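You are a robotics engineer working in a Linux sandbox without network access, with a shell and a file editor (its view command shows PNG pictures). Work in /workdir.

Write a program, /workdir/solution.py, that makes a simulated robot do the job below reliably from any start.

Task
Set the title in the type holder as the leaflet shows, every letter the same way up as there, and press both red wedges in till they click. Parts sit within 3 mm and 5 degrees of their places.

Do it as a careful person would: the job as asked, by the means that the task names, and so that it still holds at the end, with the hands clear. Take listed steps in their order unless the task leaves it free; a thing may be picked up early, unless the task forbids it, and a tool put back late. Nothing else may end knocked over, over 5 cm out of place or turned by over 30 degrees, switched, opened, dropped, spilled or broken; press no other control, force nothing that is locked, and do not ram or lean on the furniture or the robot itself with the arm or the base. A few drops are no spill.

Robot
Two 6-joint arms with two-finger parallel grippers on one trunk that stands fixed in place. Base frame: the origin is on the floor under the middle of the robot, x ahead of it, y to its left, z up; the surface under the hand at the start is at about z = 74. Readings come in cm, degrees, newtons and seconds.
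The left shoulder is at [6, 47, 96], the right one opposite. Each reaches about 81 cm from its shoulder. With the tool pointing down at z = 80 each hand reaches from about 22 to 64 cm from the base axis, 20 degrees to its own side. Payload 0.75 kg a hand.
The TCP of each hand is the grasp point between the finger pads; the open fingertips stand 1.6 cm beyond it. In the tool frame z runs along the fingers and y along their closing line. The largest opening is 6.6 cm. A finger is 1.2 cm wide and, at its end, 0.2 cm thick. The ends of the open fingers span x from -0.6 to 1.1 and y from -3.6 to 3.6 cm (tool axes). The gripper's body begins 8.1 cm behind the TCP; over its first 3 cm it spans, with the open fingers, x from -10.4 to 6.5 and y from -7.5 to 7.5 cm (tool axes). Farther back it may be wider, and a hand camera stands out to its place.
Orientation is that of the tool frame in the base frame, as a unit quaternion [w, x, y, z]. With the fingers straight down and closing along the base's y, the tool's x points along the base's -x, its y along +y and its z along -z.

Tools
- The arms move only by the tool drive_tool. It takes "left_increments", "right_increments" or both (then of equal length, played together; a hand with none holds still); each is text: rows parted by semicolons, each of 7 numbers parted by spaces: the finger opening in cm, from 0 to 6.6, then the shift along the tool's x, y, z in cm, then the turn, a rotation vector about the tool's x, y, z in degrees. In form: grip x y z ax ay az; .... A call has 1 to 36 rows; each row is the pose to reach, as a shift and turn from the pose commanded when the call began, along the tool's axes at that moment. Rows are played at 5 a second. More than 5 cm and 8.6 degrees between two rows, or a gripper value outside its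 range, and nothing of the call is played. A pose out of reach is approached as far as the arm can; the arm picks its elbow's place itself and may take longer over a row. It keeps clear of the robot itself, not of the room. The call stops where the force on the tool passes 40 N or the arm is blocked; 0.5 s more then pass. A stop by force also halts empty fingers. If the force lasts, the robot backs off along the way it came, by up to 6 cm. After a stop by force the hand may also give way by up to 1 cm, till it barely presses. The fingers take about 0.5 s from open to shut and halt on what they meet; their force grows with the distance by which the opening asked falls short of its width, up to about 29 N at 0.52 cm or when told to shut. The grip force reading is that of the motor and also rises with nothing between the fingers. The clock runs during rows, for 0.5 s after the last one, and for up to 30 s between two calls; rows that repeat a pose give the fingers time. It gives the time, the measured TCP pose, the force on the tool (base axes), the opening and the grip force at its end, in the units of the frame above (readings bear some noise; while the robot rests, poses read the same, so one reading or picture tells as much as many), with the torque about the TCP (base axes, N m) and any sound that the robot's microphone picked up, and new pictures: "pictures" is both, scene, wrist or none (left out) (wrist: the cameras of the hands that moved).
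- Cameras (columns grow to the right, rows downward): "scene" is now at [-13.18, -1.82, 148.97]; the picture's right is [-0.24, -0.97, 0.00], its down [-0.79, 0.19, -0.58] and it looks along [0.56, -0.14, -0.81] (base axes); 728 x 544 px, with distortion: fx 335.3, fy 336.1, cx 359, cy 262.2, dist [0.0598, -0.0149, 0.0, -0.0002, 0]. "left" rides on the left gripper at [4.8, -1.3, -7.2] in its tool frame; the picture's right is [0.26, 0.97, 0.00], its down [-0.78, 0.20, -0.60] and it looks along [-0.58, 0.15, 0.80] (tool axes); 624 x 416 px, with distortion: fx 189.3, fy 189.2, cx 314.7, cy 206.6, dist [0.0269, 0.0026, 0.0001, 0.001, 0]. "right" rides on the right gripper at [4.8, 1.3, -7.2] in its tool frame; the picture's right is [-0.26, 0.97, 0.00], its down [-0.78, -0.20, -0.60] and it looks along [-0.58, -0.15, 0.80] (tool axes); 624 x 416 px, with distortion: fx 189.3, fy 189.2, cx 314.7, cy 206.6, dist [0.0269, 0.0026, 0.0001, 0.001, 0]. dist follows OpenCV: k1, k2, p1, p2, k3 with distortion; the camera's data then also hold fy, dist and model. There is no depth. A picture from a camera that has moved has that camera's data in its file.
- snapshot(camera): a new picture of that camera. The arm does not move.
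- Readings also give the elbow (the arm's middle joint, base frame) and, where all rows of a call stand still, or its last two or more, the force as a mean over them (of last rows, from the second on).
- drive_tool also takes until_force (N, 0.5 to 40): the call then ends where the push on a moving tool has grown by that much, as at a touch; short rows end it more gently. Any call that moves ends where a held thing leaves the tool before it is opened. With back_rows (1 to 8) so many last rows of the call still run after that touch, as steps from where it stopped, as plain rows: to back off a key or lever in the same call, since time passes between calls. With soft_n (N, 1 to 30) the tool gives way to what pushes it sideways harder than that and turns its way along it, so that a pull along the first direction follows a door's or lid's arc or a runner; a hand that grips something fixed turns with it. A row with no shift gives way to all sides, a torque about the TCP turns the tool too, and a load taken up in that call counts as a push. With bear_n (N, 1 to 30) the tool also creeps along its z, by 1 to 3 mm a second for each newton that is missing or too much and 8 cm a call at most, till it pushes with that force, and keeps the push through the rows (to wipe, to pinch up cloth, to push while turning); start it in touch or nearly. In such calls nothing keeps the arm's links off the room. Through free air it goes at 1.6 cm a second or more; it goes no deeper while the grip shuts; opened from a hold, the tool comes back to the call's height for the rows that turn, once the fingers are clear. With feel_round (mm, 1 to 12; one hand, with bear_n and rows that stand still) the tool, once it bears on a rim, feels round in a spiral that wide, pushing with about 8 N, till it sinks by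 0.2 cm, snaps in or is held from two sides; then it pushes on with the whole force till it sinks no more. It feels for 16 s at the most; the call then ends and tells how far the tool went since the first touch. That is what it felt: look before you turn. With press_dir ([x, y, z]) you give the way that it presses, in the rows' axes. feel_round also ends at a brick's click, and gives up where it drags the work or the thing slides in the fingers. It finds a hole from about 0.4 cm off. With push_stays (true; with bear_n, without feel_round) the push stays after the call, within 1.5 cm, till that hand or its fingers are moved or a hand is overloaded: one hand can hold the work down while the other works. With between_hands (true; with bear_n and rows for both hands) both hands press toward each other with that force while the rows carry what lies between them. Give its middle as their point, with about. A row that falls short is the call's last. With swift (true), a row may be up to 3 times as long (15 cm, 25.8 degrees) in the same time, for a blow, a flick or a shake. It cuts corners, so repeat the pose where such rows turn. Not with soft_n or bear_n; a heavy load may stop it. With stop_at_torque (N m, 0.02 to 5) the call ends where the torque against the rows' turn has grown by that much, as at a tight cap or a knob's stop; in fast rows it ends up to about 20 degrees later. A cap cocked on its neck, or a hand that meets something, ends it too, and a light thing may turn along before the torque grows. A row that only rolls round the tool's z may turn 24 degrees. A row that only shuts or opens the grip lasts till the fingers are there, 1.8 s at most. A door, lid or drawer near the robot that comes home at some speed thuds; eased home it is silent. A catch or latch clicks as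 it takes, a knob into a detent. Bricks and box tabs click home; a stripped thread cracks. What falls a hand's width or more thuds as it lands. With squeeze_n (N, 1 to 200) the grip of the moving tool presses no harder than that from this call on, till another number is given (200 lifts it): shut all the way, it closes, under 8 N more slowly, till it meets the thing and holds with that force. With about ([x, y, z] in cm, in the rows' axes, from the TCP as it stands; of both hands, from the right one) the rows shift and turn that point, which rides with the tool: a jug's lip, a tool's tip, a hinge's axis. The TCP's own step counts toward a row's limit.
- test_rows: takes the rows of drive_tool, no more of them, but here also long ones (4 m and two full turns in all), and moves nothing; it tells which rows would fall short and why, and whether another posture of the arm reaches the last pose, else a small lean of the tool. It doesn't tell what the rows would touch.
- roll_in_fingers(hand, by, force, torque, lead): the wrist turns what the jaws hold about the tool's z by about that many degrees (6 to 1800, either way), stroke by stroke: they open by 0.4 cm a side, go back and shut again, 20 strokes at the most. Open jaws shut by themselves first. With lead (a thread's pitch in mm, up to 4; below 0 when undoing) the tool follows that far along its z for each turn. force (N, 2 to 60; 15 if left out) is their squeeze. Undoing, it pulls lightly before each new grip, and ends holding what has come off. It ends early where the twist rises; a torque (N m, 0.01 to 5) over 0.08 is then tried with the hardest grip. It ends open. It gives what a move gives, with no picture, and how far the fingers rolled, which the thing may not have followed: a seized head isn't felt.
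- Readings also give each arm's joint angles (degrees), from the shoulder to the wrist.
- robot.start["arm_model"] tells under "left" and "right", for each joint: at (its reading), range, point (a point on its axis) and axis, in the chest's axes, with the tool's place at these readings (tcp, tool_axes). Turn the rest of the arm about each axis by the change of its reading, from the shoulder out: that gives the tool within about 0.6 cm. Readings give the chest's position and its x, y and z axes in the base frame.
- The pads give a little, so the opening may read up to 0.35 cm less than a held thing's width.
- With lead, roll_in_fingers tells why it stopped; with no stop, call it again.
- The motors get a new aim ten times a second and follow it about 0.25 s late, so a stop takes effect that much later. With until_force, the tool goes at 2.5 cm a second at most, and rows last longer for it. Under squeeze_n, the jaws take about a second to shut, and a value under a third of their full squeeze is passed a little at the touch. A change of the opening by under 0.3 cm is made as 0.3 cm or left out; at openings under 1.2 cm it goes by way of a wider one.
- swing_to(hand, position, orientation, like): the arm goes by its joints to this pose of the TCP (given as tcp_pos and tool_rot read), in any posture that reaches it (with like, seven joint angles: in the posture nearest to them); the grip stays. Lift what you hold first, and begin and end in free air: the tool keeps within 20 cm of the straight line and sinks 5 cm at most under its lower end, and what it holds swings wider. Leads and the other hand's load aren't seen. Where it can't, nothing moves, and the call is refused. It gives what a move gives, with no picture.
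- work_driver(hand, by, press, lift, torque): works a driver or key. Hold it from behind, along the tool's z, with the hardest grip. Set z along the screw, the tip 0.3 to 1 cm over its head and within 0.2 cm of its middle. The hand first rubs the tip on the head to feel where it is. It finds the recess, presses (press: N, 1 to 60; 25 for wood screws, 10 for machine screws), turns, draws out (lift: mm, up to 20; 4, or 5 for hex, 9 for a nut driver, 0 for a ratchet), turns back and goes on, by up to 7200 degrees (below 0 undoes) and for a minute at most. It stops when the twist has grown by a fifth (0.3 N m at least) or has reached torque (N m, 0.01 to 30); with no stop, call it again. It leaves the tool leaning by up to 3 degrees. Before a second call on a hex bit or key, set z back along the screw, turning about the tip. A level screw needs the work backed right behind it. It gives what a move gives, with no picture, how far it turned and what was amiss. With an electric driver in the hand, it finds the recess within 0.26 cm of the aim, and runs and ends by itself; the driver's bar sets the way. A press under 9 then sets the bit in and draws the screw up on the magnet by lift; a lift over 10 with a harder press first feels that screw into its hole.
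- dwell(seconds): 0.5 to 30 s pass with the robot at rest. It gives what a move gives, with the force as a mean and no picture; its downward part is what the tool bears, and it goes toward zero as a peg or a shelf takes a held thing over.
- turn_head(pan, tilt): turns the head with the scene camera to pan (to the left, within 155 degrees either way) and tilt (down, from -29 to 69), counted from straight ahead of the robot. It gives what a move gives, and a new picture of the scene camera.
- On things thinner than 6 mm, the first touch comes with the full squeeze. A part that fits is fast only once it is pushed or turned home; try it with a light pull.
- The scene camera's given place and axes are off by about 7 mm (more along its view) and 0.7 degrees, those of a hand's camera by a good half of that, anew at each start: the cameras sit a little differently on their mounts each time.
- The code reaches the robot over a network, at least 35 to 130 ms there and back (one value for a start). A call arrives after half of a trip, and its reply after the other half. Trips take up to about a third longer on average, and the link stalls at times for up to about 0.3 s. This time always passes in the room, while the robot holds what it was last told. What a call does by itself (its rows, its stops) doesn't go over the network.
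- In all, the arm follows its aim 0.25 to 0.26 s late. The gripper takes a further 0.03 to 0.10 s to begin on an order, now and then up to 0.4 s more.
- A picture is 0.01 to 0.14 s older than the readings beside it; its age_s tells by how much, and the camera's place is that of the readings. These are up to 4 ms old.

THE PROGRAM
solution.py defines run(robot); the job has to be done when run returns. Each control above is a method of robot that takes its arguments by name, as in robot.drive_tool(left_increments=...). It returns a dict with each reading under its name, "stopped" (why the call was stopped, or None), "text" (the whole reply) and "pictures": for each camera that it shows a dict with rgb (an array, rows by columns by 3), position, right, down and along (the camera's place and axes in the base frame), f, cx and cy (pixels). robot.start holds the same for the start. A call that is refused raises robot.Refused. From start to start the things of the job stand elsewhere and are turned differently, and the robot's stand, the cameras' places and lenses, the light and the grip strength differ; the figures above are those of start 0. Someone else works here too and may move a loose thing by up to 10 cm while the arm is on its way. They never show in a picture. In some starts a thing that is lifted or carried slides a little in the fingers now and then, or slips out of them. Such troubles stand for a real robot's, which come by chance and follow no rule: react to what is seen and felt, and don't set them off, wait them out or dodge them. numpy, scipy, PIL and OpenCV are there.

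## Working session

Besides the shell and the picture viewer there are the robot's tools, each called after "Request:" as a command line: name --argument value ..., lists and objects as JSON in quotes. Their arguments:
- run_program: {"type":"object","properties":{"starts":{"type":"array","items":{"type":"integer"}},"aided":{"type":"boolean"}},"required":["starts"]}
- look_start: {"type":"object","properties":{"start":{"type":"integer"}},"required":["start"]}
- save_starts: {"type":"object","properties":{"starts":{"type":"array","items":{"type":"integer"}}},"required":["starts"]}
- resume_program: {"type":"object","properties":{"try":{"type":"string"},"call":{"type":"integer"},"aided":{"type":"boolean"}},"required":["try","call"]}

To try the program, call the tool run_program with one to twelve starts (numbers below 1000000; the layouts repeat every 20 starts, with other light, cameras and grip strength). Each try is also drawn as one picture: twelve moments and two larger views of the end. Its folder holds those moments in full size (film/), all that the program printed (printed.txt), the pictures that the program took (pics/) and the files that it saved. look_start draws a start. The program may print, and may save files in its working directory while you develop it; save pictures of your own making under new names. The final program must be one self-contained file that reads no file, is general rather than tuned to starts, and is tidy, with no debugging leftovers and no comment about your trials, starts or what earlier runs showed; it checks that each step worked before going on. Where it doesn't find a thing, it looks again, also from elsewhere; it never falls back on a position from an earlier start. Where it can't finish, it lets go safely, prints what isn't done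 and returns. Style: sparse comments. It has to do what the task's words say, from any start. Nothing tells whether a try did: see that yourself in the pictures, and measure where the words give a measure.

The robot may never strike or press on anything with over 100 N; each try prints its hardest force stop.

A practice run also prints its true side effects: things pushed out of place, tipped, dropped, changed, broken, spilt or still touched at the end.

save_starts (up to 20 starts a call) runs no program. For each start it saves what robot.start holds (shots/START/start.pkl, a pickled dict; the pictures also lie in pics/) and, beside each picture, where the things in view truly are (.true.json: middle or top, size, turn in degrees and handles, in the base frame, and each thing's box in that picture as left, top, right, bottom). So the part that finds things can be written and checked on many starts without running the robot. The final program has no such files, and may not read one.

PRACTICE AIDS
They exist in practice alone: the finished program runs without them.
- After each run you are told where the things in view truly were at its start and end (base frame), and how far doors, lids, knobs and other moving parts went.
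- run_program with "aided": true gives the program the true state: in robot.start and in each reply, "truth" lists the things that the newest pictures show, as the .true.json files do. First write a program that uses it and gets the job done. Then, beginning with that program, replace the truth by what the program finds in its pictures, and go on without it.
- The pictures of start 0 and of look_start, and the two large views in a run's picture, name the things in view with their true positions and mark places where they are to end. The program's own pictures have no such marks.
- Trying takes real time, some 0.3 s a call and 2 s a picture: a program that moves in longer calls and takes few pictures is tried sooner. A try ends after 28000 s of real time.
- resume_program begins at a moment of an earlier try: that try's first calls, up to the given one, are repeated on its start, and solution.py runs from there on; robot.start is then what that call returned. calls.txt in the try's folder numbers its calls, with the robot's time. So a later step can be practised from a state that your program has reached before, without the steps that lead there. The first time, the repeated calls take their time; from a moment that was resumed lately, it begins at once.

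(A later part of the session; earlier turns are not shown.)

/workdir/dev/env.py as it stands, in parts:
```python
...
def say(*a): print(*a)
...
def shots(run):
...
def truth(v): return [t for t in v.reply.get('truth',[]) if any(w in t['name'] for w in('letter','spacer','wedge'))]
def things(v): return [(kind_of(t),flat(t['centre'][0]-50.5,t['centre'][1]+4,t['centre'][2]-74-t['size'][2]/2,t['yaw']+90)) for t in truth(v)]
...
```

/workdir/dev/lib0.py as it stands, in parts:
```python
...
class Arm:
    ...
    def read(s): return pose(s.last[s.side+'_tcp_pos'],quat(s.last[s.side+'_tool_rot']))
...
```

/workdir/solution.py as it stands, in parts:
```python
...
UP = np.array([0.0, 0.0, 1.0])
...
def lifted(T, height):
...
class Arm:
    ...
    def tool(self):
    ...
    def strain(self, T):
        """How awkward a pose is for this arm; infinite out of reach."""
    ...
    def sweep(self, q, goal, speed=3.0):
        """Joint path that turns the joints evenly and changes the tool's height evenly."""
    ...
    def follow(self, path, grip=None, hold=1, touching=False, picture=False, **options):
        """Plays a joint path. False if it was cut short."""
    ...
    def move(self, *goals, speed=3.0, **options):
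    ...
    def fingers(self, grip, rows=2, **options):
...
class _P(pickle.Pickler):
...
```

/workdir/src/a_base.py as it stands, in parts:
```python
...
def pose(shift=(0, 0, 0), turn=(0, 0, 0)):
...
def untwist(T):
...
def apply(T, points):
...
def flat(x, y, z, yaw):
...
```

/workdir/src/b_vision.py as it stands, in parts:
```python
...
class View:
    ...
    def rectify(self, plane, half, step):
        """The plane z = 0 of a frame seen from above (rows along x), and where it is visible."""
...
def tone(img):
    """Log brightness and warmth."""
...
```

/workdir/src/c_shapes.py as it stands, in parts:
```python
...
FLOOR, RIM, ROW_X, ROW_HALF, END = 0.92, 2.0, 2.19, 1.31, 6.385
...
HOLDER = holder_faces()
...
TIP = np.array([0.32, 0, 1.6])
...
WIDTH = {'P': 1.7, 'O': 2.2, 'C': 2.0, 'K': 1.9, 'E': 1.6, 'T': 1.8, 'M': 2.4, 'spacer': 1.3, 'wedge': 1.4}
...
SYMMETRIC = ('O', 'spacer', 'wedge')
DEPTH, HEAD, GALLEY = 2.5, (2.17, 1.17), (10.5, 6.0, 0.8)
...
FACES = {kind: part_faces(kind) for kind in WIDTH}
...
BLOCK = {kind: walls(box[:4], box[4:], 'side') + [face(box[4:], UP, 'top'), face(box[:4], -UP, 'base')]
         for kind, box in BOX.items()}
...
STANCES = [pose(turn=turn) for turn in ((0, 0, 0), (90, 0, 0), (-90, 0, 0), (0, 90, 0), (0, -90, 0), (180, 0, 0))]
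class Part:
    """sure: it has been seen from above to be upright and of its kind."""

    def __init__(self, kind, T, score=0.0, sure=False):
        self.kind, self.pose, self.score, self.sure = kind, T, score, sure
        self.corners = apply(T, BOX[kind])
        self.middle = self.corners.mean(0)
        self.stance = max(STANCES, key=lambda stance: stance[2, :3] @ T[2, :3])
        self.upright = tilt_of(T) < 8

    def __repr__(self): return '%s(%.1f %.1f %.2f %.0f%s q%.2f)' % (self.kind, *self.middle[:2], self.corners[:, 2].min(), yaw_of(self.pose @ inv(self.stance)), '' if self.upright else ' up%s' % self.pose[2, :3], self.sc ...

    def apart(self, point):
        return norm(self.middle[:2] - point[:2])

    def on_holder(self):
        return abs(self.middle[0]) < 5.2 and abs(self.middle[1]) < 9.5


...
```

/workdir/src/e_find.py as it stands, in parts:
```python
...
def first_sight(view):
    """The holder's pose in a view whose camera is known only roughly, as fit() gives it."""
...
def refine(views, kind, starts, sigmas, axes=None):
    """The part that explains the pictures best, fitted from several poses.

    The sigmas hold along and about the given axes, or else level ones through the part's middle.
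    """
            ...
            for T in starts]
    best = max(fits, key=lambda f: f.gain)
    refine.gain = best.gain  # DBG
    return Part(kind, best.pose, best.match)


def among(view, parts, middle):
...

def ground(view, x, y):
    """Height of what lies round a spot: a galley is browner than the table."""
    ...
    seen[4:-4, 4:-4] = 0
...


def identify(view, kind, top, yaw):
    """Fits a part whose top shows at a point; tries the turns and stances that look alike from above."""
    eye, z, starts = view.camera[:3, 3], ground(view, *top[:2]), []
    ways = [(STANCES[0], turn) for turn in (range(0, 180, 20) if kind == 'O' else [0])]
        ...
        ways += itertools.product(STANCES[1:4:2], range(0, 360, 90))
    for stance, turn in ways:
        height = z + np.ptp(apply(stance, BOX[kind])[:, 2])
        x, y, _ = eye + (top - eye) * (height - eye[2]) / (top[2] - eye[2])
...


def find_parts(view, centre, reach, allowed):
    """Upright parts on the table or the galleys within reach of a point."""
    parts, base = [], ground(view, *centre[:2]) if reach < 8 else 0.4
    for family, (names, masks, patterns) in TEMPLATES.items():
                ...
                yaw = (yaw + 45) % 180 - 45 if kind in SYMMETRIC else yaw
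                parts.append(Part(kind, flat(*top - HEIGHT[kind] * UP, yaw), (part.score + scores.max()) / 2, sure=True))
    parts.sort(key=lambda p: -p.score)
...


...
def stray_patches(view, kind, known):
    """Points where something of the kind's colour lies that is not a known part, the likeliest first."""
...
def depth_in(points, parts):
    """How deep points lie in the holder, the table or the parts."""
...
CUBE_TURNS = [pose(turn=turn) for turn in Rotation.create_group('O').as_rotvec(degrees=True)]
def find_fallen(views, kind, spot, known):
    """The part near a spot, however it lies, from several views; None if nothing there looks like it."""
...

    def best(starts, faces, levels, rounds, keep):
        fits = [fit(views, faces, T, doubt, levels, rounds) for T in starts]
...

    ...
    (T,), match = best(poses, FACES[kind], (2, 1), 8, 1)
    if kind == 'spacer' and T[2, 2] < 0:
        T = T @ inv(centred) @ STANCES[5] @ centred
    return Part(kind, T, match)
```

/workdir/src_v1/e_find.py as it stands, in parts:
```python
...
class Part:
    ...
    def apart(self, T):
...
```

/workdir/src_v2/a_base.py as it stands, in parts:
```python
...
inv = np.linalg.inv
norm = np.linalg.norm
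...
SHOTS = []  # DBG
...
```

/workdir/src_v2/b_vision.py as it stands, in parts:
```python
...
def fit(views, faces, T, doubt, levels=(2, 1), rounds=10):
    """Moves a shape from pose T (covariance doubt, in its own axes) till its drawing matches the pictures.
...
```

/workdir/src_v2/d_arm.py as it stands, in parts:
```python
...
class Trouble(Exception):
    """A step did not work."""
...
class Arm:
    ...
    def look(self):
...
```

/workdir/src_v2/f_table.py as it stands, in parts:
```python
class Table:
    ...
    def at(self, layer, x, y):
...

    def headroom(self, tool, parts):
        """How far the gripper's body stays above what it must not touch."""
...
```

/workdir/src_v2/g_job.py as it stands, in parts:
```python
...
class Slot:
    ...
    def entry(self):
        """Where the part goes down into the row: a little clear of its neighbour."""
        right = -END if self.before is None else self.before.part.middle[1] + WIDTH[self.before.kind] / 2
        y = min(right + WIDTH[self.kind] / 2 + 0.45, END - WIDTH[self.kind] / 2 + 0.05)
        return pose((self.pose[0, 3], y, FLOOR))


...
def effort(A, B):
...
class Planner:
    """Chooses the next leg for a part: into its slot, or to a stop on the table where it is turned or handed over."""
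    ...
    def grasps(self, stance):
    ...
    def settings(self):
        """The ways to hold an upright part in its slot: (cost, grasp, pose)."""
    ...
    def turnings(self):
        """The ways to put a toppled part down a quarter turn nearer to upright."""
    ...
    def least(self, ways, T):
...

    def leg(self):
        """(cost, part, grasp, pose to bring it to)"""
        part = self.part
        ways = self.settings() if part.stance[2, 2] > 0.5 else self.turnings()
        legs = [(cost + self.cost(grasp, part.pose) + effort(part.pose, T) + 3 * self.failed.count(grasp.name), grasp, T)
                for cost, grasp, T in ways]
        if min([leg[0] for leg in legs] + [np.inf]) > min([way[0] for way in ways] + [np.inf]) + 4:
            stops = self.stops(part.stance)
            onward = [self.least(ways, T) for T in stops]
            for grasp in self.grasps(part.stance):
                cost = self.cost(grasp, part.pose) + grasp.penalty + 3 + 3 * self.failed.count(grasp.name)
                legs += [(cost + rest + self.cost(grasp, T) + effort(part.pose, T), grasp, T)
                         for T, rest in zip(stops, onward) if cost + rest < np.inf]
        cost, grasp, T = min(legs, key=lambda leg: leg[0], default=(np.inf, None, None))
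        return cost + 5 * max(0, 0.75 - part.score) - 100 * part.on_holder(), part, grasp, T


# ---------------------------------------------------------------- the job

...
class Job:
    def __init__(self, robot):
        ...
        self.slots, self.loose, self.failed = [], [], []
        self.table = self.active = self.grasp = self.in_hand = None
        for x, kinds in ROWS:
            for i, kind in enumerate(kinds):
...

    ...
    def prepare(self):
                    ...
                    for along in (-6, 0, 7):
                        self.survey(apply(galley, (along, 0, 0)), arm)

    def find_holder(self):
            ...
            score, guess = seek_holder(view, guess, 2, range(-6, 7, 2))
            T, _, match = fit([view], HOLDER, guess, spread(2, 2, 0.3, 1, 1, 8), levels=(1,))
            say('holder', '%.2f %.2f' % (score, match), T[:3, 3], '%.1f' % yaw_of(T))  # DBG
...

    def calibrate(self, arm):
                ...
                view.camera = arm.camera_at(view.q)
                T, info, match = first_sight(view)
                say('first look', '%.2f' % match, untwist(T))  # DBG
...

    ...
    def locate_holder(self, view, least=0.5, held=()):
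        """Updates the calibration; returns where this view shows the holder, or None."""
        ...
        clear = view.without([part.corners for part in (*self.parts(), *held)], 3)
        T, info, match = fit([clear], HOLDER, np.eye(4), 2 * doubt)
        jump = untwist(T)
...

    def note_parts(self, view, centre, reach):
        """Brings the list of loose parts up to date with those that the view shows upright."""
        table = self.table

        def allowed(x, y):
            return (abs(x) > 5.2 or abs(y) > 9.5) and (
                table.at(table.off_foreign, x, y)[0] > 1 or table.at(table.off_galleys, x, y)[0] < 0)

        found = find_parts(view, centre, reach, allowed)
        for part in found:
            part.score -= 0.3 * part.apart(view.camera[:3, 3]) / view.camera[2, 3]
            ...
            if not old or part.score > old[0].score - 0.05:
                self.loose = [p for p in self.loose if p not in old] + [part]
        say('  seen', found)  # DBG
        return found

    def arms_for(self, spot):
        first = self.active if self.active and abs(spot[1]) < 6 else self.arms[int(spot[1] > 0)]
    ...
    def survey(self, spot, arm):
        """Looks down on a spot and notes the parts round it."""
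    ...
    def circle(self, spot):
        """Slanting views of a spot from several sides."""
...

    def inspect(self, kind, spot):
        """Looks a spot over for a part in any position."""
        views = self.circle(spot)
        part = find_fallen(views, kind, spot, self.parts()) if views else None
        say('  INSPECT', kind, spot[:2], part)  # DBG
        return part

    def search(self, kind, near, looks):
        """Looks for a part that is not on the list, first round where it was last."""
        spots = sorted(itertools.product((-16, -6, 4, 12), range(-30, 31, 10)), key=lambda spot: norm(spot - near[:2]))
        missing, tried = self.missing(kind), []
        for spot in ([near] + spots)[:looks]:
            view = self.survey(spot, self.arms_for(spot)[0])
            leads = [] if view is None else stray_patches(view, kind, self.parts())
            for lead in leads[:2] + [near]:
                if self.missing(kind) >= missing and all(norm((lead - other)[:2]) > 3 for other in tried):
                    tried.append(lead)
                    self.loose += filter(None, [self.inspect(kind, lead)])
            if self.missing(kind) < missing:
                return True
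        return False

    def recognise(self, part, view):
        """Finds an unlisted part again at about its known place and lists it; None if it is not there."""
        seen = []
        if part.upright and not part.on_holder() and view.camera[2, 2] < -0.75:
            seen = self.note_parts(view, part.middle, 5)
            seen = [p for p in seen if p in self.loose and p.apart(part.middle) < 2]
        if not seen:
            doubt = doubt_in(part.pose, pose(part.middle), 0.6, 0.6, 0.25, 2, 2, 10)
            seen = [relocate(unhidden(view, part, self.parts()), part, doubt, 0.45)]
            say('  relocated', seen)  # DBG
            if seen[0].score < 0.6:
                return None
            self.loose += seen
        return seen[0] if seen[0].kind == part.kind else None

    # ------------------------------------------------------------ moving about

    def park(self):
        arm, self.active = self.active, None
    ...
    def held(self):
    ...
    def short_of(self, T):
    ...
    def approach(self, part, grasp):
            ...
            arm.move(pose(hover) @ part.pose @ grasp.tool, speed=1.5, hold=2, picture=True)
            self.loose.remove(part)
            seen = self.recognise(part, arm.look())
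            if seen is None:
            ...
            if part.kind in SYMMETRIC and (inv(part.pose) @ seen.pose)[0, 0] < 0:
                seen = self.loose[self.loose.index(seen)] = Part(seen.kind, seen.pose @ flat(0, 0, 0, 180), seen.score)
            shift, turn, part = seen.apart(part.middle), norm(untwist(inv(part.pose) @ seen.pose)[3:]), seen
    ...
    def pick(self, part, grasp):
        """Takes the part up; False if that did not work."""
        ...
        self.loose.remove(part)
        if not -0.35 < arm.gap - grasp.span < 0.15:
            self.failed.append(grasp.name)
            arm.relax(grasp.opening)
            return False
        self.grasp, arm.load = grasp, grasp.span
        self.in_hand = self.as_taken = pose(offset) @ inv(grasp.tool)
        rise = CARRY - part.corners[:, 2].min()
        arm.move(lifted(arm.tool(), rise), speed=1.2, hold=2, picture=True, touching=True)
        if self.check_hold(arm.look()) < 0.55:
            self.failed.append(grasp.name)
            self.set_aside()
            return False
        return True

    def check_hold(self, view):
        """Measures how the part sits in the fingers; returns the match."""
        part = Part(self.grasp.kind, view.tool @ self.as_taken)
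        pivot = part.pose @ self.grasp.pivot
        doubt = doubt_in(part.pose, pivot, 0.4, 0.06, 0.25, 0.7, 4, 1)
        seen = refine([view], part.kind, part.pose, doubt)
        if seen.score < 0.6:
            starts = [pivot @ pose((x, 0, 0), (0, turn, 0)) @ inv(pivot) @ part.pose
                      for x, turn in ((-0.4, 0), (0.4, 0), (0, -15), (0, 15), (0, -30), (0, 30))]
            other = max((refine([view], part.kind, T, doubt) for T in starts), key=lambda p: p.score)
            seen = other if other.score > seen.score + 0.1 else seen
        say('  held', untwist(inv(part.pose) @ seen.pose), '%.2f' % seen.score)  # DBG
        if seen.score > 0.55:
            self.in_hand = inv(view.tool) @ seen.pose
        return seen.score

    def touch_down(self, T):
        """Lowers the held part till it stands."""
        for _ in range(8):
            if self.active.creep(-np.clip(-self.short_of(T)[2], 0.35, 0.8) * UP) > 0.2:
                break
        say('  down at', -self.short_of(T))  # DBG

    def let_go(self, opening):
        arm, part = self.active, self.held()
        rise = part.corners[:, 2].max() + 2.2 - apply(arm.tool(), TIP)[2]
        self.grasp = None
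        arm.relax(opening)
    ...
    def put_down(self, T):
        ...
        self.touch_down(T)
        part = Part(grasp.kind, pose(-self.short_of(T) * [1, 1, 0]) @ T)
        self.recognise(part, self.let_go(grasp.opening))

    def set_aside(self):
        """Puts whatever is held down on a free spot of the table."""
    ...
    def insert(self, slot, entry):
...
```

```bash
cd /workdir && python3 - <<'E'
s=open('src/e_find.py').read()
a=s.index("def ground("); b=s.index("def identify(")
s=s[:a]+'''def grounds(view, x, y):
    """The heights at which something may stand at a spot: a galley is browner than the table."""
    img, seen = view.rectify(pose((x, y, 0.4)), (2.2, 2.2), 0.2)
    seen[4:-4, 4:-4] = 0
    brown = ((tone(img)[..., 1] > 0.7) * seen).sum() / (seen.sum() + 1)
    return [0] * int(brown < 0.65) + [GALLEY[2]] * int(brown > 0.25)


'''+s[b:]
s=s.replace("""    eye, z, starts = view.camera[:3, 3], ground(view, *top[:2]), []""","""    eye, starts = view.camera[:3, 3], []""")
s=s.replace("""    for stance, turn in ways:
        height""","""    for z, (stance, turn) in itertools.product(grounds(view, *top[:2]), ways):
        height""")
s=s.replace("base = [], ground(view, *centre[:2]) if reach < 8 else 0.4","base = [], np.mean(grounds(view, *centre[:2])) if reach < 8 else 0.4")
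s=s.replace("""    if kind == 'spacer' and T[2, 2] < 0:
        T = T @ inv(centred) @ STANCES[5] @ centred
    return Part(kind, T, match)""","""    if kind == 'spacer' and T[2, 2] < 0:
        T = T @ inv(centred) @ STANCES[5] @ centred
    return Part(kind, T, match)""")
open('src/e_find.py','w').write(s)

s=open('src/g_job.py').read()
s=s.replace('''        right = -END if self.before is None else self.before.part.middle[1] + WIDTH[self.before.kind] / 2
        y = min(right + WIDTH[self.kind] / 2 + 0.45, END - WIDTH[self.kind] / 2 + 0.05)
        return pose((self.pose[0, 3], y, FLOOR))
''','''        x, y, z = self.pose[:3, 3]
        if self.before and self.before.part:
            y += self.before.part.middle[1] - self.before.pose[1, 3]
        return pose((x, min(y + 0.45, END - WIDTH[self.kind] / 2 + 0.05), z))

    def holds(self, part):
        x, y, z = np.abs(part.pose - self.pose)[:3, 3]
        heading = abs(part.pose[0, 0]) if self.kind in SYMMETRIC else part.pose[0, 0]
        return (part.score > 0.45 and part.upright and heading > 0.99 and x < 0.3 and z < 0.4
                and y < (0.5 if self.pose[1, 3] > 3 else 0.9))
''')
a=s.index("    def leg(self):"); b=s.index("# ---------------------------------------------------------------- the job")
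s=s[:a]+'''    def leg(self):
        """(cost, part, grasp, pose to bring it to). Only a part that is sure goes straight into its slot."""
        part, standing = self.part, self.part.stance[2, 2] > 0.5
        ways = self.settings() if standing else self.turnings()
        legs = [(cost + self.cost(grasp, part.pose) + effort(part.pose, T) + 3 * self.failed.count(grasp.name), grasp, T)
                for cost, grasp, T in ways if part.sure or not standing]
        if min([leg[0] for leg in legs] + [np.inf]) > min([way[0] for way in ways] + [np.inf]) + 4:
            stops = self.stops(part.stance)
            onward = [self.least(ways, T) for T in stops]
            for grasp in self.grasps(part.stance):
                cost = self.cost(grasp, part.pose) + grasp.penalty + 3 + 3 * self.failed.count(grasp.name)
                legs += [(cost + rest + self.cost(grasp, T) + effort(part.pose, T), grasp, T)
                         for T, rest in zip(stops, onward) if cost + rest < np.inf]
        cost, grasp, T = min(legs, key=lambda leg: leg[0], default=(np.inf, None, None))
        return cost + 5 * max(0, 0.75 - part.score), part, grasp, T


'''+s[b:]
s=s.replace("""                        self.survey(apply(galley, (along, 0, 0)), arm)
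""","""                        self.survey(apply(galley, (along, 0, 0)), arm)
""")
s=s.replace("T, _, match = fit([view], HOLDER, guess,","T, _, match, _ = fit([view], HOLDER, guess,")
s=s.replace("T, info, match = first_sight(view)","T, info, match, _ = first_sight(view)")
s=s.replace("T, info, match = fit([clear], HOLDER","T, info, match, _ = fit([clear], HOLDER")
s=s.replace("""                self.loose = [p for p in self.loose if p not in old] + [part]
""","""                self.loose = [p for p in self.loose if p not in old] + [part]
            twins = [p for p in self.loose if p.kind == part.kind and p not in found]
            if twins and self.missing(part.kind) < 0:
                self.loose.remove(min(twins, key=lambda p: p.apart(part.middle)))
""")
a=s.index("    def inspect("); b=s.index("    # ------------------------------------------------------------ moving about")
s=s[:a]+'''    def inspect(self, kind, spot):
        """Looks a spot over for a part in any position."""
        views = self.circle(spot)
        part = find_fallen(views, kind, spot, self.parts()) if views else None
        say('  INSPECT', kind, spot[:2], part, find_fallen.dbg[-1])  # DBG
        for s in SHOTS[-len(views):]: s.update(tag='circle ' + kind, spot=spot, known=[(p.kind, p.pose) for p in self.parts()])  # DBG
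        return part

    def search(self, kind, near):
        """Looks for a part that is not on the list, first round where it was last."""
        spots = sorted(itertools.product((-16, -6, 4, 12), range(-30, 31, 10)), key=lambda spot: norm(spot - near[:2]))
        missing, tried = self.missing(kind), []
        for spot in [near] + spots:
            view = self.survey(spot, self.arms_for(spot)[0])
            leads = [] if view is None else stray_patches(view, kind, self.parts())
            leads = [lead for lead in leads if self.within_bounds(*lead[:2])][:2]
            for lead in sorted(leads, key=lambda lead: norm(lead - near)) + [near]:
                if self.missing(kind) >= missing and all(norm((lead - other)[:2]) > 3 for other in tried):
                    tried.append(lead)
                    self.loose += filter(None, [self.inspect(kind, lead)])
            if self.missing(kind) < missing:
                return
        raise Trouble('a %s cannot be found' % kind)

    def recognise(self, part, view):
        """Finds a listed part again at about its place and lists it anew; None if it is not there."""
        self.loose.remove(part)
        seen = []
        if part.upright and not part.on_holder() and view.camera[2, 2] < -0.75:
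            seen = [p for p in self.note_parts(view, part.middle, 5) if p in self.loose and p.apart(part.middle) < 2]
        if not seen:
            starts = [pose((x, y, 0)) @ part.pose for x in (-0.45, 0, 0.45) for y in (-0.45, 0, 0.45)]
            seen = [refine([among(view, self.parts(), part.middle)], part.kind, starts, (0.6, 0.6, 0.15, 2, 2, 10))]
            say('  relocated', seen, '%.0f' % refine.gain)  # DBG
            if seen[0].score < 0.45:
                return None
            seen[0].sure = part.sure and seen[0].score > 0.65
            self.loose += seen
        return seen[0] if seen[0].kind == part.kind and seen[0].sure >= part.sure else None

'''+s[b:]
s=s.replace('''        table = self.table

        def allowed(x, y):
            return (abs(x) > 5.2 or abs(y) > 9.5) and (
                table.at(table.off_foreign, x, y)[0] > 1 or table.at(table.off_galleys, x, y)[0] < 0)

        found = find_parts(view, centre, reach, allowed)
''','''        found = find_parts(view, centre, reach, lambda x, y: (abs(x) > 5.2 or abs(y) > 9.5) and self.table.within(x, y))
''')
s=s.replace("self.within_bounds(*lead[:2])","self.table.within(*lead[:2])")
s=s.replace("""            self.loose.remove(part)
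            seen = self.recognise(part, arm.look())""","""            seen = self.recognise(part, arm.look())""")
s=s.replace("""Part(seen.kind, seen.pose @ flat(0, 0, 0, 180), seen.score)""","""Part(seen.kind, seen.pose @ flat(0, 0, 0, 180), seen.score, seen.sure)""")
s=s.replace("if not -0.35 < arm.gap - grasp.span < 0.15:","if not -0.22 < arm.gap - grasp.span < 0.15:")
a=s.index("    def check_hold("); b=s.index("    def touch_down(")
s=s[:a]+'''    def check_hold(self, view):
        """Measures how the part sits in the fingers; returns the match."""
        part = Part(self.grasp.kind, view.tool @ self.as_taken)
        pivot = part.pose @ self.grasp.pivot
        starts = [pivot @ pose((x, 0, 0), (0, turn, 0)) @ inv(pivot) @ part.pose
                  for x, turn in ((0, 0), (-0.4, 0), (0.4, 0), (0, -15), (0, 15), (0, -30), (0, 30))]
        seen = refine([view], part.kind, starts[:1], (0.4, 0.06, 0.25, 0.7, 4, 1), pivot)
        if seen.score < 0.65:
            seen = refine([view], part.kind, starts, (0.4, 0.06, 0.25, 0.7, 4, 1), pivot)
        say('  held', untwist(inv(part.pose) @ seen.pose), '%.2f' % seen.score)  # DBG
        if seen.score > 0.55:
            self.in_hand = inv(view.tool) @ seen.pose
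        return seen.score

'''+s[b:]
s=s.replace("""        if self.check_hold(arm.look()) < 0.55:""","""        if self.check_hold(arm.look()) < 0.55 and part.sure:""")
s=s.replace("""        part = Part(grasp.kind, pose(-self.short_of(T) * [1, 1, 0]) @ T)
        self.recognise(part, self.let_go(grasp.opening))
""","""        self.last_at = self.held().middle
        self.note_parts(self.let_go(grasp.opening), self.last_at, 5)
""")
a=s.index("        else:\n            self.failed.append(grasp.name)\n            return self.set_aside()")
s=s[:a]+'''        else:
            self.failed.append(grasp.name)
            self.disturbed = True
            return self.set_aside()
        part = Part(slot.kind, pose((0, -self.short_of(entry)[1], 0)) @ entry)
        view = self.let_go(grasp.span + 0.7)
        self.locate_holder(view, held=[part])
        self.confirm(slot, part, [view])

    def confirm(self, slot, part, views):
        """Counts the part as set if it is seen to stand in its slot."""
        slot.part, self.last_at = None, part.middle
        starts = [pose((0, y, 0)) @ part.pose for y in (0, -0.4, 0.4)]
        seen = refine([among(view, self.parts(), part.middle) for view in views], slot.kind, starts, (0.15, 0.5, 0.1, 1, 1, 1))
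        say('  SET', seen, untwist(inv(slot.pose) @ seen.pose), '%.0f' % refine.gain)  # DBG
        if not slot.holds(seen):
            say('TROUBLE not confirmed')  # DBG
            seen = self.inspect(slot.kind, part.middle)
        if seen and slot.holds(seen):
            slot.part = Part(slot.kind, pose((0, seen.middle[1] - part.middle[1], 0)) @ part.pose)
        elif seen:
            self.loose.append(seen)

    def review(self):
        """Looks both rows over. What stands after a gap has to come out again."""
        self.disturbed = False
        views = self.circle(np.zeros(3))
        for slot in self.slots:
            if slot.part and slot.before and not slot.before.part:
                self.loose.append(slot.part)
                slot.part = None
            elif slot.part:
                self.confirm(slot, slot.part, views)

    # ------------------------------------------------------------ the whole

    def empty_slots(self):
        return [slot for slot in self.slots if not slot.part]

    def next_leg(self):
        """What lies on the holder goes first, else a part for the next slot."""
        slots = {slot.kind: slot for slot in reversed(self.empty_slots())}
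        wanted = self.empty_slots()[0].kind
        parts = [p for p in self.loose if p.on_holder()] or [p for p in self.loose if p.kind == wanted]
        cost, part, grasp, goal = min((Planner(self, slots[p.kind], p).leg() for p in parts), key=lambda leg: leg[0])
        say('PLAN', '%.1f' % cost, part, grasp, goal is not None and Part(part.kind, goal))  # DBG
        return part, grasp, goal

    def advance(self):
        """Brings one part a leg nearer to its slot."""
        part, grasp, goal = self.next_leg()
        self.last_at = part.middle
        if grasp is None:
            self.loose.remove(part)
            return
        self.disturbed |= part.on_holder()
        try:
            if not self.pick(part, grasp):
                say('TROUBLE not picked')  # DBG
            elif Part(part.kind, goal).on_holder():
                self.insert(self.empty_slots()[0], goal)
            else:
                self.put_down(goal)
        except Dropped:
            fallen = self.held()
            self.last_at, self.grasp, grasp.arm.load = fallen.middle, None, None
            self.disturbed |= fallen.on_holder()
            say('TROUBLE dropped at', self.last_at, grasp.arm.tag)  # DBG

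    def work(self):
        best, legs = len(self.slots), 0
        while self.empty_slots():
            if len(self.empty_slots()) < best:
                best, legs, self.failed = len(self.empty_slots()), 0, []
            legs += 1
            if legs > 25:
                raise Trouble('the %s could not be set' % self.empty_slots()[0].kind)
            for kind in WIDTH:
                while self.missing(kind) > 0:
                    self.search(kind, self.last_at)
            self.advance()
            if not self.empty_slots() or self.disturbed and self.all_clear():
                self.review()

    def all_clear(self):
        return not any(p.on_holder() for p in self.loose) and all(self.missing(kind) <= 0 for kind in WIDTH)
'''
s=s.replace("""        self.table = self.active = self.grasp = self.in_hand = None
""","""        self.table = self.active = self.grasp = self.in_hand = self.as_taken = None
        self.last_at, self.disturbed = np.zeros(3), False
""")
open('src/g_job.py','w').write(s)

s=open('src/f_table.py').read()
s=s.replace('''    def headroom(''','''    def within(self, x, y):
        """Whether a spot is clear of things that do not belong to the job."""
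        return self.at(self.off_foreign, x, y)[0] > 1 or self.at(self.off_galleys, x, y)[0] < 0

    def headroom(''')
open('src/f_table.py','w').write(s)
E
export OMP_NUM_THREADS=1; cat > dev/cf.py <<'E'
# confirm statistics: right part, and empty/wrong hypotheses
exec(open('dev/env.py').read())
P=[];N=[];W=[]
for run in sys.argv[1:]:
  S=shots(run)
  for n,v in enumerate(S):
    if not v.tag.startswith('insert') or v.reply[v.side+'_grip_force']>20 or not truth(v): continue
    kind=v.tag.split()[1]; tip=apply(v.tool,TIP); th=[Part(k,T) for k,T in things(v)]
    p=min(th,key=lambda p:p.apart(tip)); 
    if p.kind!=kind: continue
    others=[q for q in th if q is not p]; w=among(v,others,p.middle)
    f=lambda w,k,T:(refine([w],k,[pose((0,y,0))@T for y in(0,-.4,.4)],(.15,.5,.1,1,1,1)).score,refine.gain)
    P.append((*f(w,kind,p.pose),kind)); 
    if p.middle[1]<2:
        w=among(v,th,p.middle); N+= [(*f(w,k,pose((0,2.6,0))@p.pose),k) for k in(kind,'spacer','wedge')]
    if kind in 'PCKETM': W.append((*f(among(v,others,p.middle),kind,p.pose@flat(0,0,0,180)),kind))
g=lambda L:' '.join('%s:%.2f/%.0f'%(k[:2],a,b) for a,b,k in L)
print(len(P),g(sorted(P)[:12])); print(g(sorted(P,key=lambda a:a[1])[:8])); print('empty',g(sorted(N)[::-1][:10])); print('turned',g(sorted(W)[::-1][:10]))
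E
python3 dev/cf.py 015_start0 015_start11 & python3 dev/cf.py 015_start10 012_start6; wait
```

```text
30 E:0.52/1768 we:0.63/179 C:0.67/1670 O:0.69/2104 sp:0.69/728 K:0.72/1139 M:0.73/2256 M:0.75/1789 E:0.76/1595 O:0.77/2491 O:0.80/2592 T:0.80/1785
we:0.63/179 sp:0.69/728 K:0.72/1139 we:0.88/1158 we:0.89/1192 we:0.86/1387 sp:0.88/1459 E:0.76/1595
empty we:0.69/187 sp:0.67/209 M:0.66/249 M:0.62/-12 sp:0.60/306 sp:0.57/75 C:0.53/-253 we:0.53/-203 we:0.53/114 K:0.52/-438
turned E:0.67/161 E:0.64/383 E:0.62/783 C:0.48/562 M:0.46/710 C:0.44/285 E:0.43/437 M:0.39/541 T:0.31/536 M:0.29/369
```

```bash
cd /workdir && export OMP_NUM_THREADS=1; python3 dev/cf.py 015_start0 015_start11 012_start4 012_start1 2>&1 | tail -5; cat dev/ck.py | head -8
```

```text
40 E:0.21/-247 T:0.61/1531 C:0.63/1579 sp:0.66/939 O:0.72/2211 K:0.74/1297 O:0.75/2358 C:0.77/1571 M:0.79/2083 M:0.80/2670 M:0.80/2348 C:0.81/1824
E:0.21/-247 sp:0.66/939 we:0.82/966 K:0.87/1160 K:0.81/1207 we:0.89/1242 K:0.74/1297 sp:0.91/1299
empty sp:0.70/232 we:0.68/207 M:0.66/125 sp:0.61/63 sp:0.60/96 K:0.59/-297 P:0.58/-233 we:0.57/-406 we:0.55/-454 we:0.55/-469
turned E:0.67/670 E:0.64/689 E:0.60/674 E:0.57/627 E:0.56/294 C:0.56/469 C:0.50/587 C:0.47/306 M:0.41/790 M:0.41/692


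import io, sys as _sys
def _mk(name): return globals()[name].__new__(globals()[name])
class _P(pickle.Pickler):
    def persistent_id(self, o):
        if o is self.robot: return 'robot'
        if isinstance(o, type) and o.__name__ in ('Job','Arm','Chain','Calibration','Table','Part','Slot','Grasp','View'): return o.__name__
```

```bash
cd /workdir && python3 - <<'E'
s=open('src/c_shapes.py').read()
s=s.replace('''    """sure: it has been seen from above to be upright and of its kind."""

    def __init__(self, kind, T, score=0.0, sure=False):
        self.kind, self.pose, self.score, self.sure = kind, T, score, sure
''','''    """score and gain are those of its fit; sure: it was seen from above to be upright and of its kind."""

    def __init__(self, kind, T, score=0.0, gain=0.0, sure=False):
        self.kind, self.pose, self.score, self.gain, self.sure = kind, T, score, gain, sure
''')
s=s.replace("q%.2f)' % (self.kind,","q%.2f/%.0f%s)' % (self.kind,").replace("self.pose[2, :3], self.score)  # DBG","self.pose[2, :3], self.score, self.gain, '!' * self.sure)  # DBG")
open('src/c_shapes.py','w').write(s)
s=open('src/e_find.py').read()
s=s.replace("""    refine.gain = best.gain  # DBG
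    return Part(kind, best.pose, best.match)""","""    return Part(kind, best.pose, best.match, best.gain)""")
s=s.replace("(part.score + scores.max()) / 2, sure=True)","(part.score + scores.max()) / 2, part.gain, True)")
a=s.index("    def best(starts"); 
s=s[:a]+'''    def best(starts, faces, levels, rounds):
        fits = [fit(views, faces, T @ centred, doubt, levels, rounds) for T in starts]
        fits.sort(key=lambda f: 2 * abs(f.gain) * np.mean(depth_in(apply(f.pose, core), known) > 0) - f.gain)
        find_fallen.dbg.append(np.array([(f.match, f.gain / 1000) for f in fits[:2]]).ravel())  # DBG
        return [f.pose @ inv(centred) for f in fits], fits[0]

    turns = [flat(0, 0, 0, yaw) @ pose(turn=tilt) @ stance for stance in STANCES[:4:2] + STANCES[3:4]
             for tilt in ((0, 0, 0), (35, 0, 0), (0, 35, 0)) for yaw in range(0, 360 if any(tilt) else 180, 30)]
    middles = [pose(middle - drop * UP) for middle in middles for drop in (0, 0.8)]
    blocks = best([middle @ turn for middle in middles for turn in turns], BLOCK[kind], (3,), 4)[0]
    block = best(blocks[:12], BLOCK[kind], (2,), 10)[0][0]
    poses = [block @ turn for turn in CUBE_TURNS] + [middle @ flat(0, 0, 0, yaw) for middle in middles for yaw in range(0, 360, 30)]
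    poses = best(poses, FACES[kind], (2,), 6)[0]
    (T, *_), found = best(poses[:6], FACES[kind], (2, 1), 8)
    if kind == 'spacer' and T[2, 2] < 0:
        T = T @ STANCES[5]
    return Part(kind, T @ centred, found.match, found.gain) if found.match > 0.4 and found.gain > 250 else None


'''
open('src/e_find.py','w').write(s)
s=open('src/g_job.py').read()
s=s.replace("seen.score, seen.sure)","seen.score, seen.gain, seen.sure)")
s=s.replace(", '%.0f' % refine.gain)  # DBG",")  # DBG")
s=s.replace("return (part.score > 0.45 and part.upright","return (part.score > 0.45 and part.gain > 450 and part.upright")
s=s.replace("if seen[0].score < 0.45:","if seen[0].score < 0.45 or seen[0].gain < 100:")
open('src/g_job.py','w').write(s)
E
cat > src/z_run.py <<'E'


def run(robot):
    job = Job(robot)
    try:
        job.prepare()
        job.work()
        job.park()
        print('The title is set and both wedges have clicked.')
    except (Trouble, robot.Refused) as trouble:
        say(traceback.format_exc())  # DBG
        job.give_up()
        print('Stopped: %s. Not set: %s.' % (trouble, ', '.join(slot.kind for slot in job.empty_slots()) or 'nothing'))
    except Exception as e: say(traceback.format_exc()); print('crash', e)  # DBG
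    pickle.dump(SHOTS, open('shots.pkl', 'wb'))  # DBG
E
cat >> src/g_job.py <<'E'

    def give_up(self):
        """Puts down what is held and takes the hand away."""
        for step in (lambda: self.grasp and self.set_aside(), self.park):
            try:
                step()
            except (Trouble, self.robot.Refused) as trouble:
                print('While letting go:', trouble)
E
cat > dev/drop.py <<'E'


# test harness: lets go of the part at random moments
_rng=np.random.default_rng(); _P=dict(lift=LIFT,carry=CARRY_P,tilt=TILT); _count={}
_pick,_travel=Job.pick,Job.travel
def _release(job):
    arm=job.active; _count[job.grasp.kind]=_count.get(job.grasp.kind,0)+1
    arm.fingers(job.grasp.span+1.2,rows=2); arm.fingers(0,rows=3)
def _chance(job,what):
    k=job.grasp.kind
    return _count.get(k,0)<MAXN and _rng.random()<_P[what]*WEIGHT.get(k,1)
def _tilt(job):
    if _rng.random()<_P['tilt']:
        a=job.active; T=a.tool(); p=job.held().pose@job.grasp.pivot
        G=lifted(p@pose(turn=(0,-_rng.uniform(15,60),0))@inv(p)@T,.7)
        if a.strain(G)<9: a.move(G)
def pick(job,part,grasp):
    ok=_pick(job,part,grasp)
    if ok and _chance(job,'lift'): say('FORCED lift'); _tilt(job); _release(job)
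    return ok
def travel(job,arm,goal,**o):
    if job.grasp and _chance(job,'carry'):
        s=_rng.choice([_rng.uniform(.3,1),_rng.uniform(.85,1),1]); say('FORCED carry %.2f'%s)
        path=arm.sweep(arm.q,goal); arm.follow(path[:max(1,int(round(s*len(path))))]); _tilt(job); _release(job)
    return _travel(job,arm,goal,**o)
Job.pick,Job.travel=pick,travel
E
cat > drops.sh <<'E'
#!/bin/bash
# drops.sh lift carry tilt maxn weights : solution.py with forced drops
cd /workdir; (cat src/[a-z]_*.py; echo "LIFT,CARRY_P,TILT,MAXN,WEIGHT=$1,$2,$3,$4,dict($5)"; cat dev/drop.py) > solution.py; python3 -m py_compile solution.py
E
cat > lg.sh <<'E'
#!/bin/bash
# lg.sh run-glob : trouble-related log lines
for r in /workdir/runs/$1*; do echo "== $(basename $r) $(grep -c PLAN $r/log.txt) legs"; grep -E "${2:-TROUBLE|INSPECT|FORCED|!!.*(stopped|reach|pop)|Error|Trouble}" $r/log.txt | cut -c1-${3:-150}; done
E
chmod +x drops.sh lg.sh; ./drops.sh 0.12 0.15 0.3 2 wedge=4,spacer=1.5
```

```text
(no output)
```

Request:
run_program --starts '[14,15]' --aided true

```text
start 14: the program ran to its end; ended at 1995 s after 644 calls; force stops 0; side effects: none; picture: runs/016_start14/film.png
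truly, at the start (base frame, cm): brass letter middle [45.5, -25.0, 76.0], turned -83.0 degrees; brass letter middle [45.0, 19.3, 76.0], turned -81.0 degrees; brass letter middle [55.3, -17.7, 76.0], turned 5.0 degrees; brass letter middle [50.9, 13.9, 76.0], turned -90.0 degrees; brass letter middle [40.3, 12.8, 76.0], turned -85.0 degrees; brass letter middle [49.9, -18.4, 76.0], turned -80.0 degrees; type spacer middle [45.5, 13.4, 75.7], turned -171.0 degrees; brass letter middle [44.7, -19.1, 76.0], turned -81.0 degrees; brass letter middle [50.4, 19.8, 76.0], turned -85.0 degrees; brass letter middle [56.1, -23.6, 76.0], turned -78.0 degrees; brass letter middle [50.7, -24.3, 76.0], turned 9.0 degrees; type spacer middle [39.7, 18.8, 75.7], turned -85.0 degrees; locking wedge middle [55.6, 20.3, 76.4], turned -89.0 degrees; locking wedge middle [61.3, -23.0, 76.4], turned -83.0 degrees; punch pin middle [55.2, -81.9, 77.2], turned -90.0 degrees; parts board middle [53.0, -86.5, 75.4], turned -90.0 degrees
truly, at the end (base frame, cm): brass letter middle [52.7, -9.5, 76.1], turned -90.0 degrees; brass letter middle [52.7, -7.6, 76.1], turned -90.0 degrees; brass letter middle [52.7, -5.5, 76.1], turned -90.0 degrees; brass letter middle [52.7, -3.5, 76.1], turned -90.0 degrees; brass letter middle [52.7, -1.8, 76.1], turned -90.0 degrees; brass letter middle [52.7, -0.1, 76.1], turned -90.0 degrees; type spacer middle [45.5, 13.3, 75.7], turned -171.0 degrees; brass letter middle [44.7, -19.1, 76.0], turned -81.0 degrees; brass letter middle [50.4, 19.8, 76.0], turned -85.0 degrees; brass letter middle [56.1, -23.6, 76.0], turned -78.0 degrees; brass letter middle [39.4, -4.0, 75.3], turned -31.0 degrees; type spacer middle [39.7, 18.8, 75.7], turned -85.0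 degrees; locking wedge middle [54.7, 1.0, 77.1], turned 179.0 degrees; locking wedge middle [61.3, -23.0, 76.4], turned -83.0 degrees; type galley middle [48.0, 16.6, 74.4], turned -85.0 degrees; guide block middle [53.0, -40.2, 78.3], turned 0.0 degrees
Stopped: the right arm was stopped on its way. Not set: wedge, spacer, M, E, M, O, spacer, wedge.

start 15: the program ran to its end; ended at 1476 s after 527 calls; force stops 0; side effects: none; picture: runs/016_start15/film.png
truly, at the start (base frame, cm): brass letter middle [32.7, -16.1, 76.0], turned -124.0 degrees; brass letter middle [45.5, 17.1, 76.0], turned -75.0 degrees; brass letter middle [44.9, -17.1, 76.0], turned -36.0 degrees; brass letter middle [52.0, 12.3, 76.0], turned -84.0 degrees; brass letter middle [41.5, 10.2, 76.0], turned -79.0 degrees; brass letter middle [40.4, -14.1, 76.0], turned -121.0 degrees; type spacer middle [46.7, 11.2, 75.7], turned -165.0 degrees; brass letter middle [36.0, -11.1, 76.0], turned -122.0 degrees; brass letter middle [50.8, 18.2, 76.0], turned -79.0 degrees; brass letter middle [41.6, -22.1, 76.0], turned -119.0 degrees; brass letter middle [37.1, -19.1, 76.0], turned -32.0 degrees; type spacer middle [40.3, 16.1, 75.7], turned -79.0 degrees; locking wedge middle [56.0, 19.2, 76.4], turned -83.0 degrees; locking wedge middle [46.0, -25.0, 76.4], turned -124.0 degrees; type galley middle [41.0, -18.1, 74.4], turned -124.0 degrees; type galley middle [48.8, 14.7, 74.4], turned -79.0 degrees
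truly, at the end (base frame, cm): brass letter middle [52.7, -9.5, 76.1], turned -90.0 degrees; brass letter middle [45.5, 17.1, 76.0], turned -75.0 degrees; brass letter middle [52.7, -5.5, 76.1], turned -90.0 degrees; brass letter middle [52.7, -3.5, 76.1], turned -90.0 degrees; brass letter middle [52.7, -1.8, 76.1], turned -90.0 degrees; brass letter middle [52.7, -0.1, 76.1], turned -91.0 degrees; type spacer middle [46.7, 11.2, 75.7], turned -165.0 degrees; brass letter middle [36.0, -11.1, 76.0], turned -122.0 degrees; brass letter middle [50.8, 18.2, 76.0], turned -79.0 degrees; brass letter middle [41.6, -22.1, 76.0], turned -119.0 degrees; brass letter middle [52.7, -7.6, 76.1], turned -90.0 degrees; type spacer middle [40.3, 16.1, 75.7], turned -79.0 degrees; locking wedge middle [56.4, 17.6, 75.5], turned 95.0 degrees; locking wedge middle [30.5, -5.1, 74.7], turned 60.0 degrees; type galley middle [48.8, 14.7, 74.4], turned -79.0 degrees; type galley middle [41.0, -18.1, 74.4], turned -124.0 degrees
Stopped: the wedge could not be set. Not set: wedge, spacer, M, E, M, O, spacer, wedge.
```

```bash
cd /workdir && ./lg.sh 016_start15 'PLAN|TROUBLE|INSPECT|FORCED|!!.*(stopped|reach|pop)|Trouble|reloc' 140 | sed 's/ \[[-0-9. ]*\]$//' | head -90
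```

```text
== 016_start15 43 legs
PLAN 4.0 P(-17.6 -12.5 0.79 -34 q0.85/1303!) <P ('right', 90, 30)> P(-10.0 -0.5 0.00 -120 q0.00/0)
PLAN 1.0 P(-9.9 -0.4 -0.04 -120 q0.76/2046!) <P ('right', -90, 30)> P(2.2 -5.1 0.92 0 q0.00/0)
PLAN 0.8 O(-13.3 -15.5 0.72 58 q0.90/1650!) <O ('right', -90, 30)> O(2.2 -3.1 0.92 0 q0.00/0)
PLAN 0.7 C(-5.4 -13.4 0.83 54 q0.84/1558!) <C ('right', -90, 30)> C(2.2 -1.0 0.92 0 q0.00/0)
FORCED carry 0.64
TROUBLE dropped at [-0.01 -4.17  6.15] insert C
  INSPECT C [-2.3  -3.25] C(-2.2 -3.6 0.67 2 up[-0.63 -0.01 -0.78] q0.78/4609)
PLAN 2.4 C(-2.2 -3.6 0.67 2 up[-0.63 -0.01 -0.78] q0.78/4609) <C ('right', 180, 42)> C(-11.0 0.5 0.00 -30 up[-1.  0.  0.] q0.00/0)
  relocated [C(-2.2 -3.5 0.69 1 up[-0.62 -0.01 -0.78] q0.69/1324)]
  INSPECT C [-11.26   0.76] C(-11.1 0.7 -0.11 152 up[ 1.   -0.05  0.02] q0.63/953)
PLAN 6.5 C(-11.1 0.7 -0.11 152 up[ 1.   -0.05  0.02] q0.63/953) <C ('right', 180, 35)> C(-10.0 -0.5 0.00 -180 q0.00/0)
  relocated [C(-11.0 0.8 -0.11 150 up[ 1.   -0.05  0.03] q0.65/730)]
FORCED lift
TROUBLE dropped at [-10.8    0.92   7.01] pick C
  INSPECT C [-9.8   3.24] C(-9.7 3.2 0.00 57 up[-0.01  1.    0.01] q0.74/1401)
PLAN 7.0 C(-9.7 3.2 0.00 57 up[-0.01  1.    0.01] q0.74/1401) <C ('right', 90, 15)> C(-11.0 0.5 0.00 30 up[0. 1. 0.] q0.00/0)
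  relocated [C(-9.7 3.3 -0.01 56 up[-0.01  1.    0.01] q0.65/245)]
  INSPECT C [-11.34   0.24] C(-11.2 0.3 -0.05 31 up[ 0.    1.   -0.02] q0.76/1806)
PLAN 3.9 C(-11.2 0.3 -0.05 31 up[ 0.    1.   -0.02] q0.76/1806) <C ('right', -90, 35)> C(-10.0 -0.5 0.00 60 q0.00/0)
  relocated [C(-11.1 0.4 -0.04 31 up[ 0.    1.   -0.01] q0.72/496)]
PLAN 3.1 C(-9.8 -0.4 -0.04 60 q0.27/1574!) <C ('right', -90, 30)> C(2.2 -1.0 0.92 0 q0.00/0)
PLAN 3.6 K(1.2 16.3 0.81 6 q0.78/1414!) <K ('left', 90, 30)> K(-12.0 5.0 0.00 0 q0.00/0)
PLAN 0.5 K(-12.1 5.1 -0.03 0 q0.77/1298!) <K ('right', -90, 30)> K(2.2 1.0 0.92 0 q0.00/0)
  relocated [K(-11.6 5.1 -0.03 0 q0.33/-447)]
TROUBLE not picked
PLAN 1.2 K(-16.3 -1.3 0.01 3 q0.67/809!) <K ('right', -90, 24)> K(2.2 1.0 0.92 0 q0.00/0)
PLAN 2.0 E(-9.3 14.1 0.63 11 q0.74/1735!) <E ('right', -90, 35)> E(2.2 2.7 0.92 0 q0.00/0)
PLAN 5.2 T(-9.8 -10.4 0.79 -30 q0.83/1512!) <T ('right', 90, 24)> T(-10.0 -0.5 0.00 -120 q0.00/0)
FORCED carry 0.92
TROUBLE dropped at [-9.74 -1.14  7.16] put T
  INSPECT T [-14.25   1.1 ] T(-14.4 1.1 -0.09 -112 up[ 0.   -1.    0.01] q0.68/1345)
PLAN 5.3 T(-14.4 1.1 -0.09 -112 up[ 0.   -1.    0.01] q0.68/1345) <T ('right', 90, 35)> T(-10.0 -0.5 0.00 -90 q0.00/0)
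  relocated [T(-14.3 1.1 -0.13 -113 up[ 0.   -1.    0.02] q0.83/1175)]
FORCED lift
TROUBLE dropped at [-14.33   1.07   6.11] pick T
  INSPECT T [-14.55   0.96] T(-14.4 1.0 -0.06 -113 up[-0.01 -1.    0.01] q0.72/1393)
PLAN 7.6 T(-14.4 1.0 -0.06 -113 up[-0.01 -1.    0.01] q0.72/1393) <T ('right', 90, 30)> T(-18.0 2.0 0.00 -120 up[ 0. -1.  0.] q0.00/0)
  relocated [T(-14.4 1.1 -0.10 -114 up[-0.01 -1.    0.01] q0.88/1429)]
  INSPECT T [-18.12   2.07] T(-18.1 2.2 -0.06 -120 up[ 0.   -1.    0.01] q0.69/1547)
PLAN 5.1 T(-18.1 2.2 -0.06 -120 up[ 0.   -1.    0.01] q0.69/1547) <T ('right', 90, 35)> T(-10.0 -0.5 0.00 -90 q0.00/0)
  relocated [T(-18.1 2.2 -0.12 -120 up[ 0.   -1.    0.01] q0.87/1090)]
PLAN 4.9 T(-10.2 -0.3 0.05 -90 q0.19/1148!) <T ('right', -90, 35)> T(2.2 4.4 0.92 0 q0.00/0)
PLAN 2.0 wedge(5.1 23.3 0.81 7 q0.92/589!) <wedge ('left', 90, 35)> wedge(2.2 5.7 0.92 0 q0.00/0)
FORCED lift
TROUBLE dropped at [ 5.22 23.25  7.06] pick wedge
PLAN 2.0 wedge(5.2 23.3 0.81 7 q0.82/324!) <wedge ('left', 90, 35)> wedge(2.2 5.7 0.92 0 q0.00/0)
FORCED lift
TROUBLE dropped at [ 5.24 23.51  7.04] pick wedge
PLAN 2.0 wedge(5.6 23.1 0.84 5 q0.76/368!) <wedge ('left', 90, 35)> wedge(2.2 5.7 0.92 0 q0.00/0)
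TROUBLE not picked
PLAN 2.6 wedge(5.7 23.1 0.84 6 q0.76/392!) <wedge ('left', 90, 30)> wedge(2.2 5.7 0.92 0 q0.00/0)
TROUBLE not picked
PLAN 5.0 wedge(5.7 23.1 0.85 6 q0.76/340!) <wedge ('left', 90, 35)> wedge(2.2 5.7 0.92 0 q0.00/0)
TROUBLE not picked
PLAN 5.3 wedge(5.7 23.1 0.85 6 q0.77/475!) <wedge ('left', 90, 24)> wedge(-12.0 5.0 0.00 0 q0.00/0)
TROUBLE not picked
PLAN 5.6 wedge(5.8 23.1 0.83 5 q0.74/377!) <wedge ('left', 90, 30)> wedge(2.2 5.7 0.92 0 q0.00/0)
TROUBLE not picked
PLAN 5.6 wedge(5.7 23.1 0.83 5 q0.76/378!) <wedge ('left', 90, 15)> wedge(-12.0 5.0 0.00 0 q0.00/0)
TROUBLE not picked
PLAN 5.7 wedge(-4.1 -21.1 0.81 -32 q0.91/508!) <wedge ('right', 90, 15)> wedge(-18.0 2.0 0.00 -30 q0.00/0)
PLAN 5.1 wedge(-18.0 1.7 -0.01 -31 q0.88/571!) <wedge ('right', 90, 15)> wedge(-18.0 2.0 0.00 -30 q0.00/0)
PLAN 5.6 wedge(-19.5 -0.3 0.02 -29 q0.67/309!) <wedge ('right', 90, 15)> wedge(-18.0 2.0 0.00 -30 q0.00/0)
TROUBLE not picked
PLAN 5.6 wedge(-19.5 -0.8 0.01 -31 q0.78/287!) <wedge ('right', 90, 24)> wedge(-10.0 -0.5 0.00 -120 q0.00/0)
TROUBLE not picked
PLAN 5.7 wedge(-19.5 -0.8 0.02 -30 q0.77/331!) <wedge ('right', 90, 3)> wedge(-18.0 2.0 0.00 -30 q0.00/0)
TROUBLE not picked
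PLAN 5.7 wedge(-19.5 -0.8 0.02 -30 q0.75/357!) <wedge ('left', -90, 3)> wedge(-18.0 2.0 0.00 -30 q0.00/0)
  relocated [wedge(-19.5 0.3 0.12 -29 q0.67/-68)]
TROUBLE not picked
PLAN 5.7 wedge(-19.2 0.0 -0.01 -30 q0.74/186!) <wedge ('left', -90, 3)> wedge(-18.0 2.0 0.00 -30 q0.00/0)
  relocated [wedge(-19.4 0.3 -0.00 -29 q0.69/-70)]
TROUBLE not picked
PLAN 5.8 wedge(-19.2 0.1 -0.01 -29 q0.71/127!) <wedge ('left', -90, 3)> wedge(-18.0 2.0 0.00 -30 q0.00/0)
  relocated [wedge(-19.4 0.4 -0.00 -29 q0.67/-86)]
TROUBLE not picked
PLAN 5.8 wedge(-19.2 0.1 -0.01 -29 q0.71/164!) <wedge ('left', -90, 3)> wedge(-18.0 2.0 0.00 -30 q0.00/0)
  relocated [wedge(-19.4 0.3 -0.00 -29 q0.68/-73)]
TROUBLE not picked
PLAN 5.9 wedge(-19.2 0.1 -0.01 -28 q0.70/100!) <wedge ('left', -90, 3)> wedge(-18.0 2.0 0.00 -30 q0.00/0)
  relocated [wedge(-19.4 0.3 -0.00 -29 q0.67/-93)]
TROUBLE not picked
PLAN 5.8 wedge(-19.2 0.1 -0.01 -29 q0.72/185!) <wedge ('left', -90, 3)> wedge(-18.0 2.0 0.00 -30 q0.00/0)
  relocated [wedge(-19.4 0.3 0.00 -30 q0.68/-68)]
TROUBLE not picked
PLAN 5.8 wedge(-19.2 0.1 -0.01 -29 q0.71/200!) <wedge ('left', -90, 3)> wedge(-18.0 2.0 0.00 -30 q0.00/0)
  relocated [wedge(-19.4 0.3 -0.00 -29 q0.68/-85)]
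TROUBLE not picked
```

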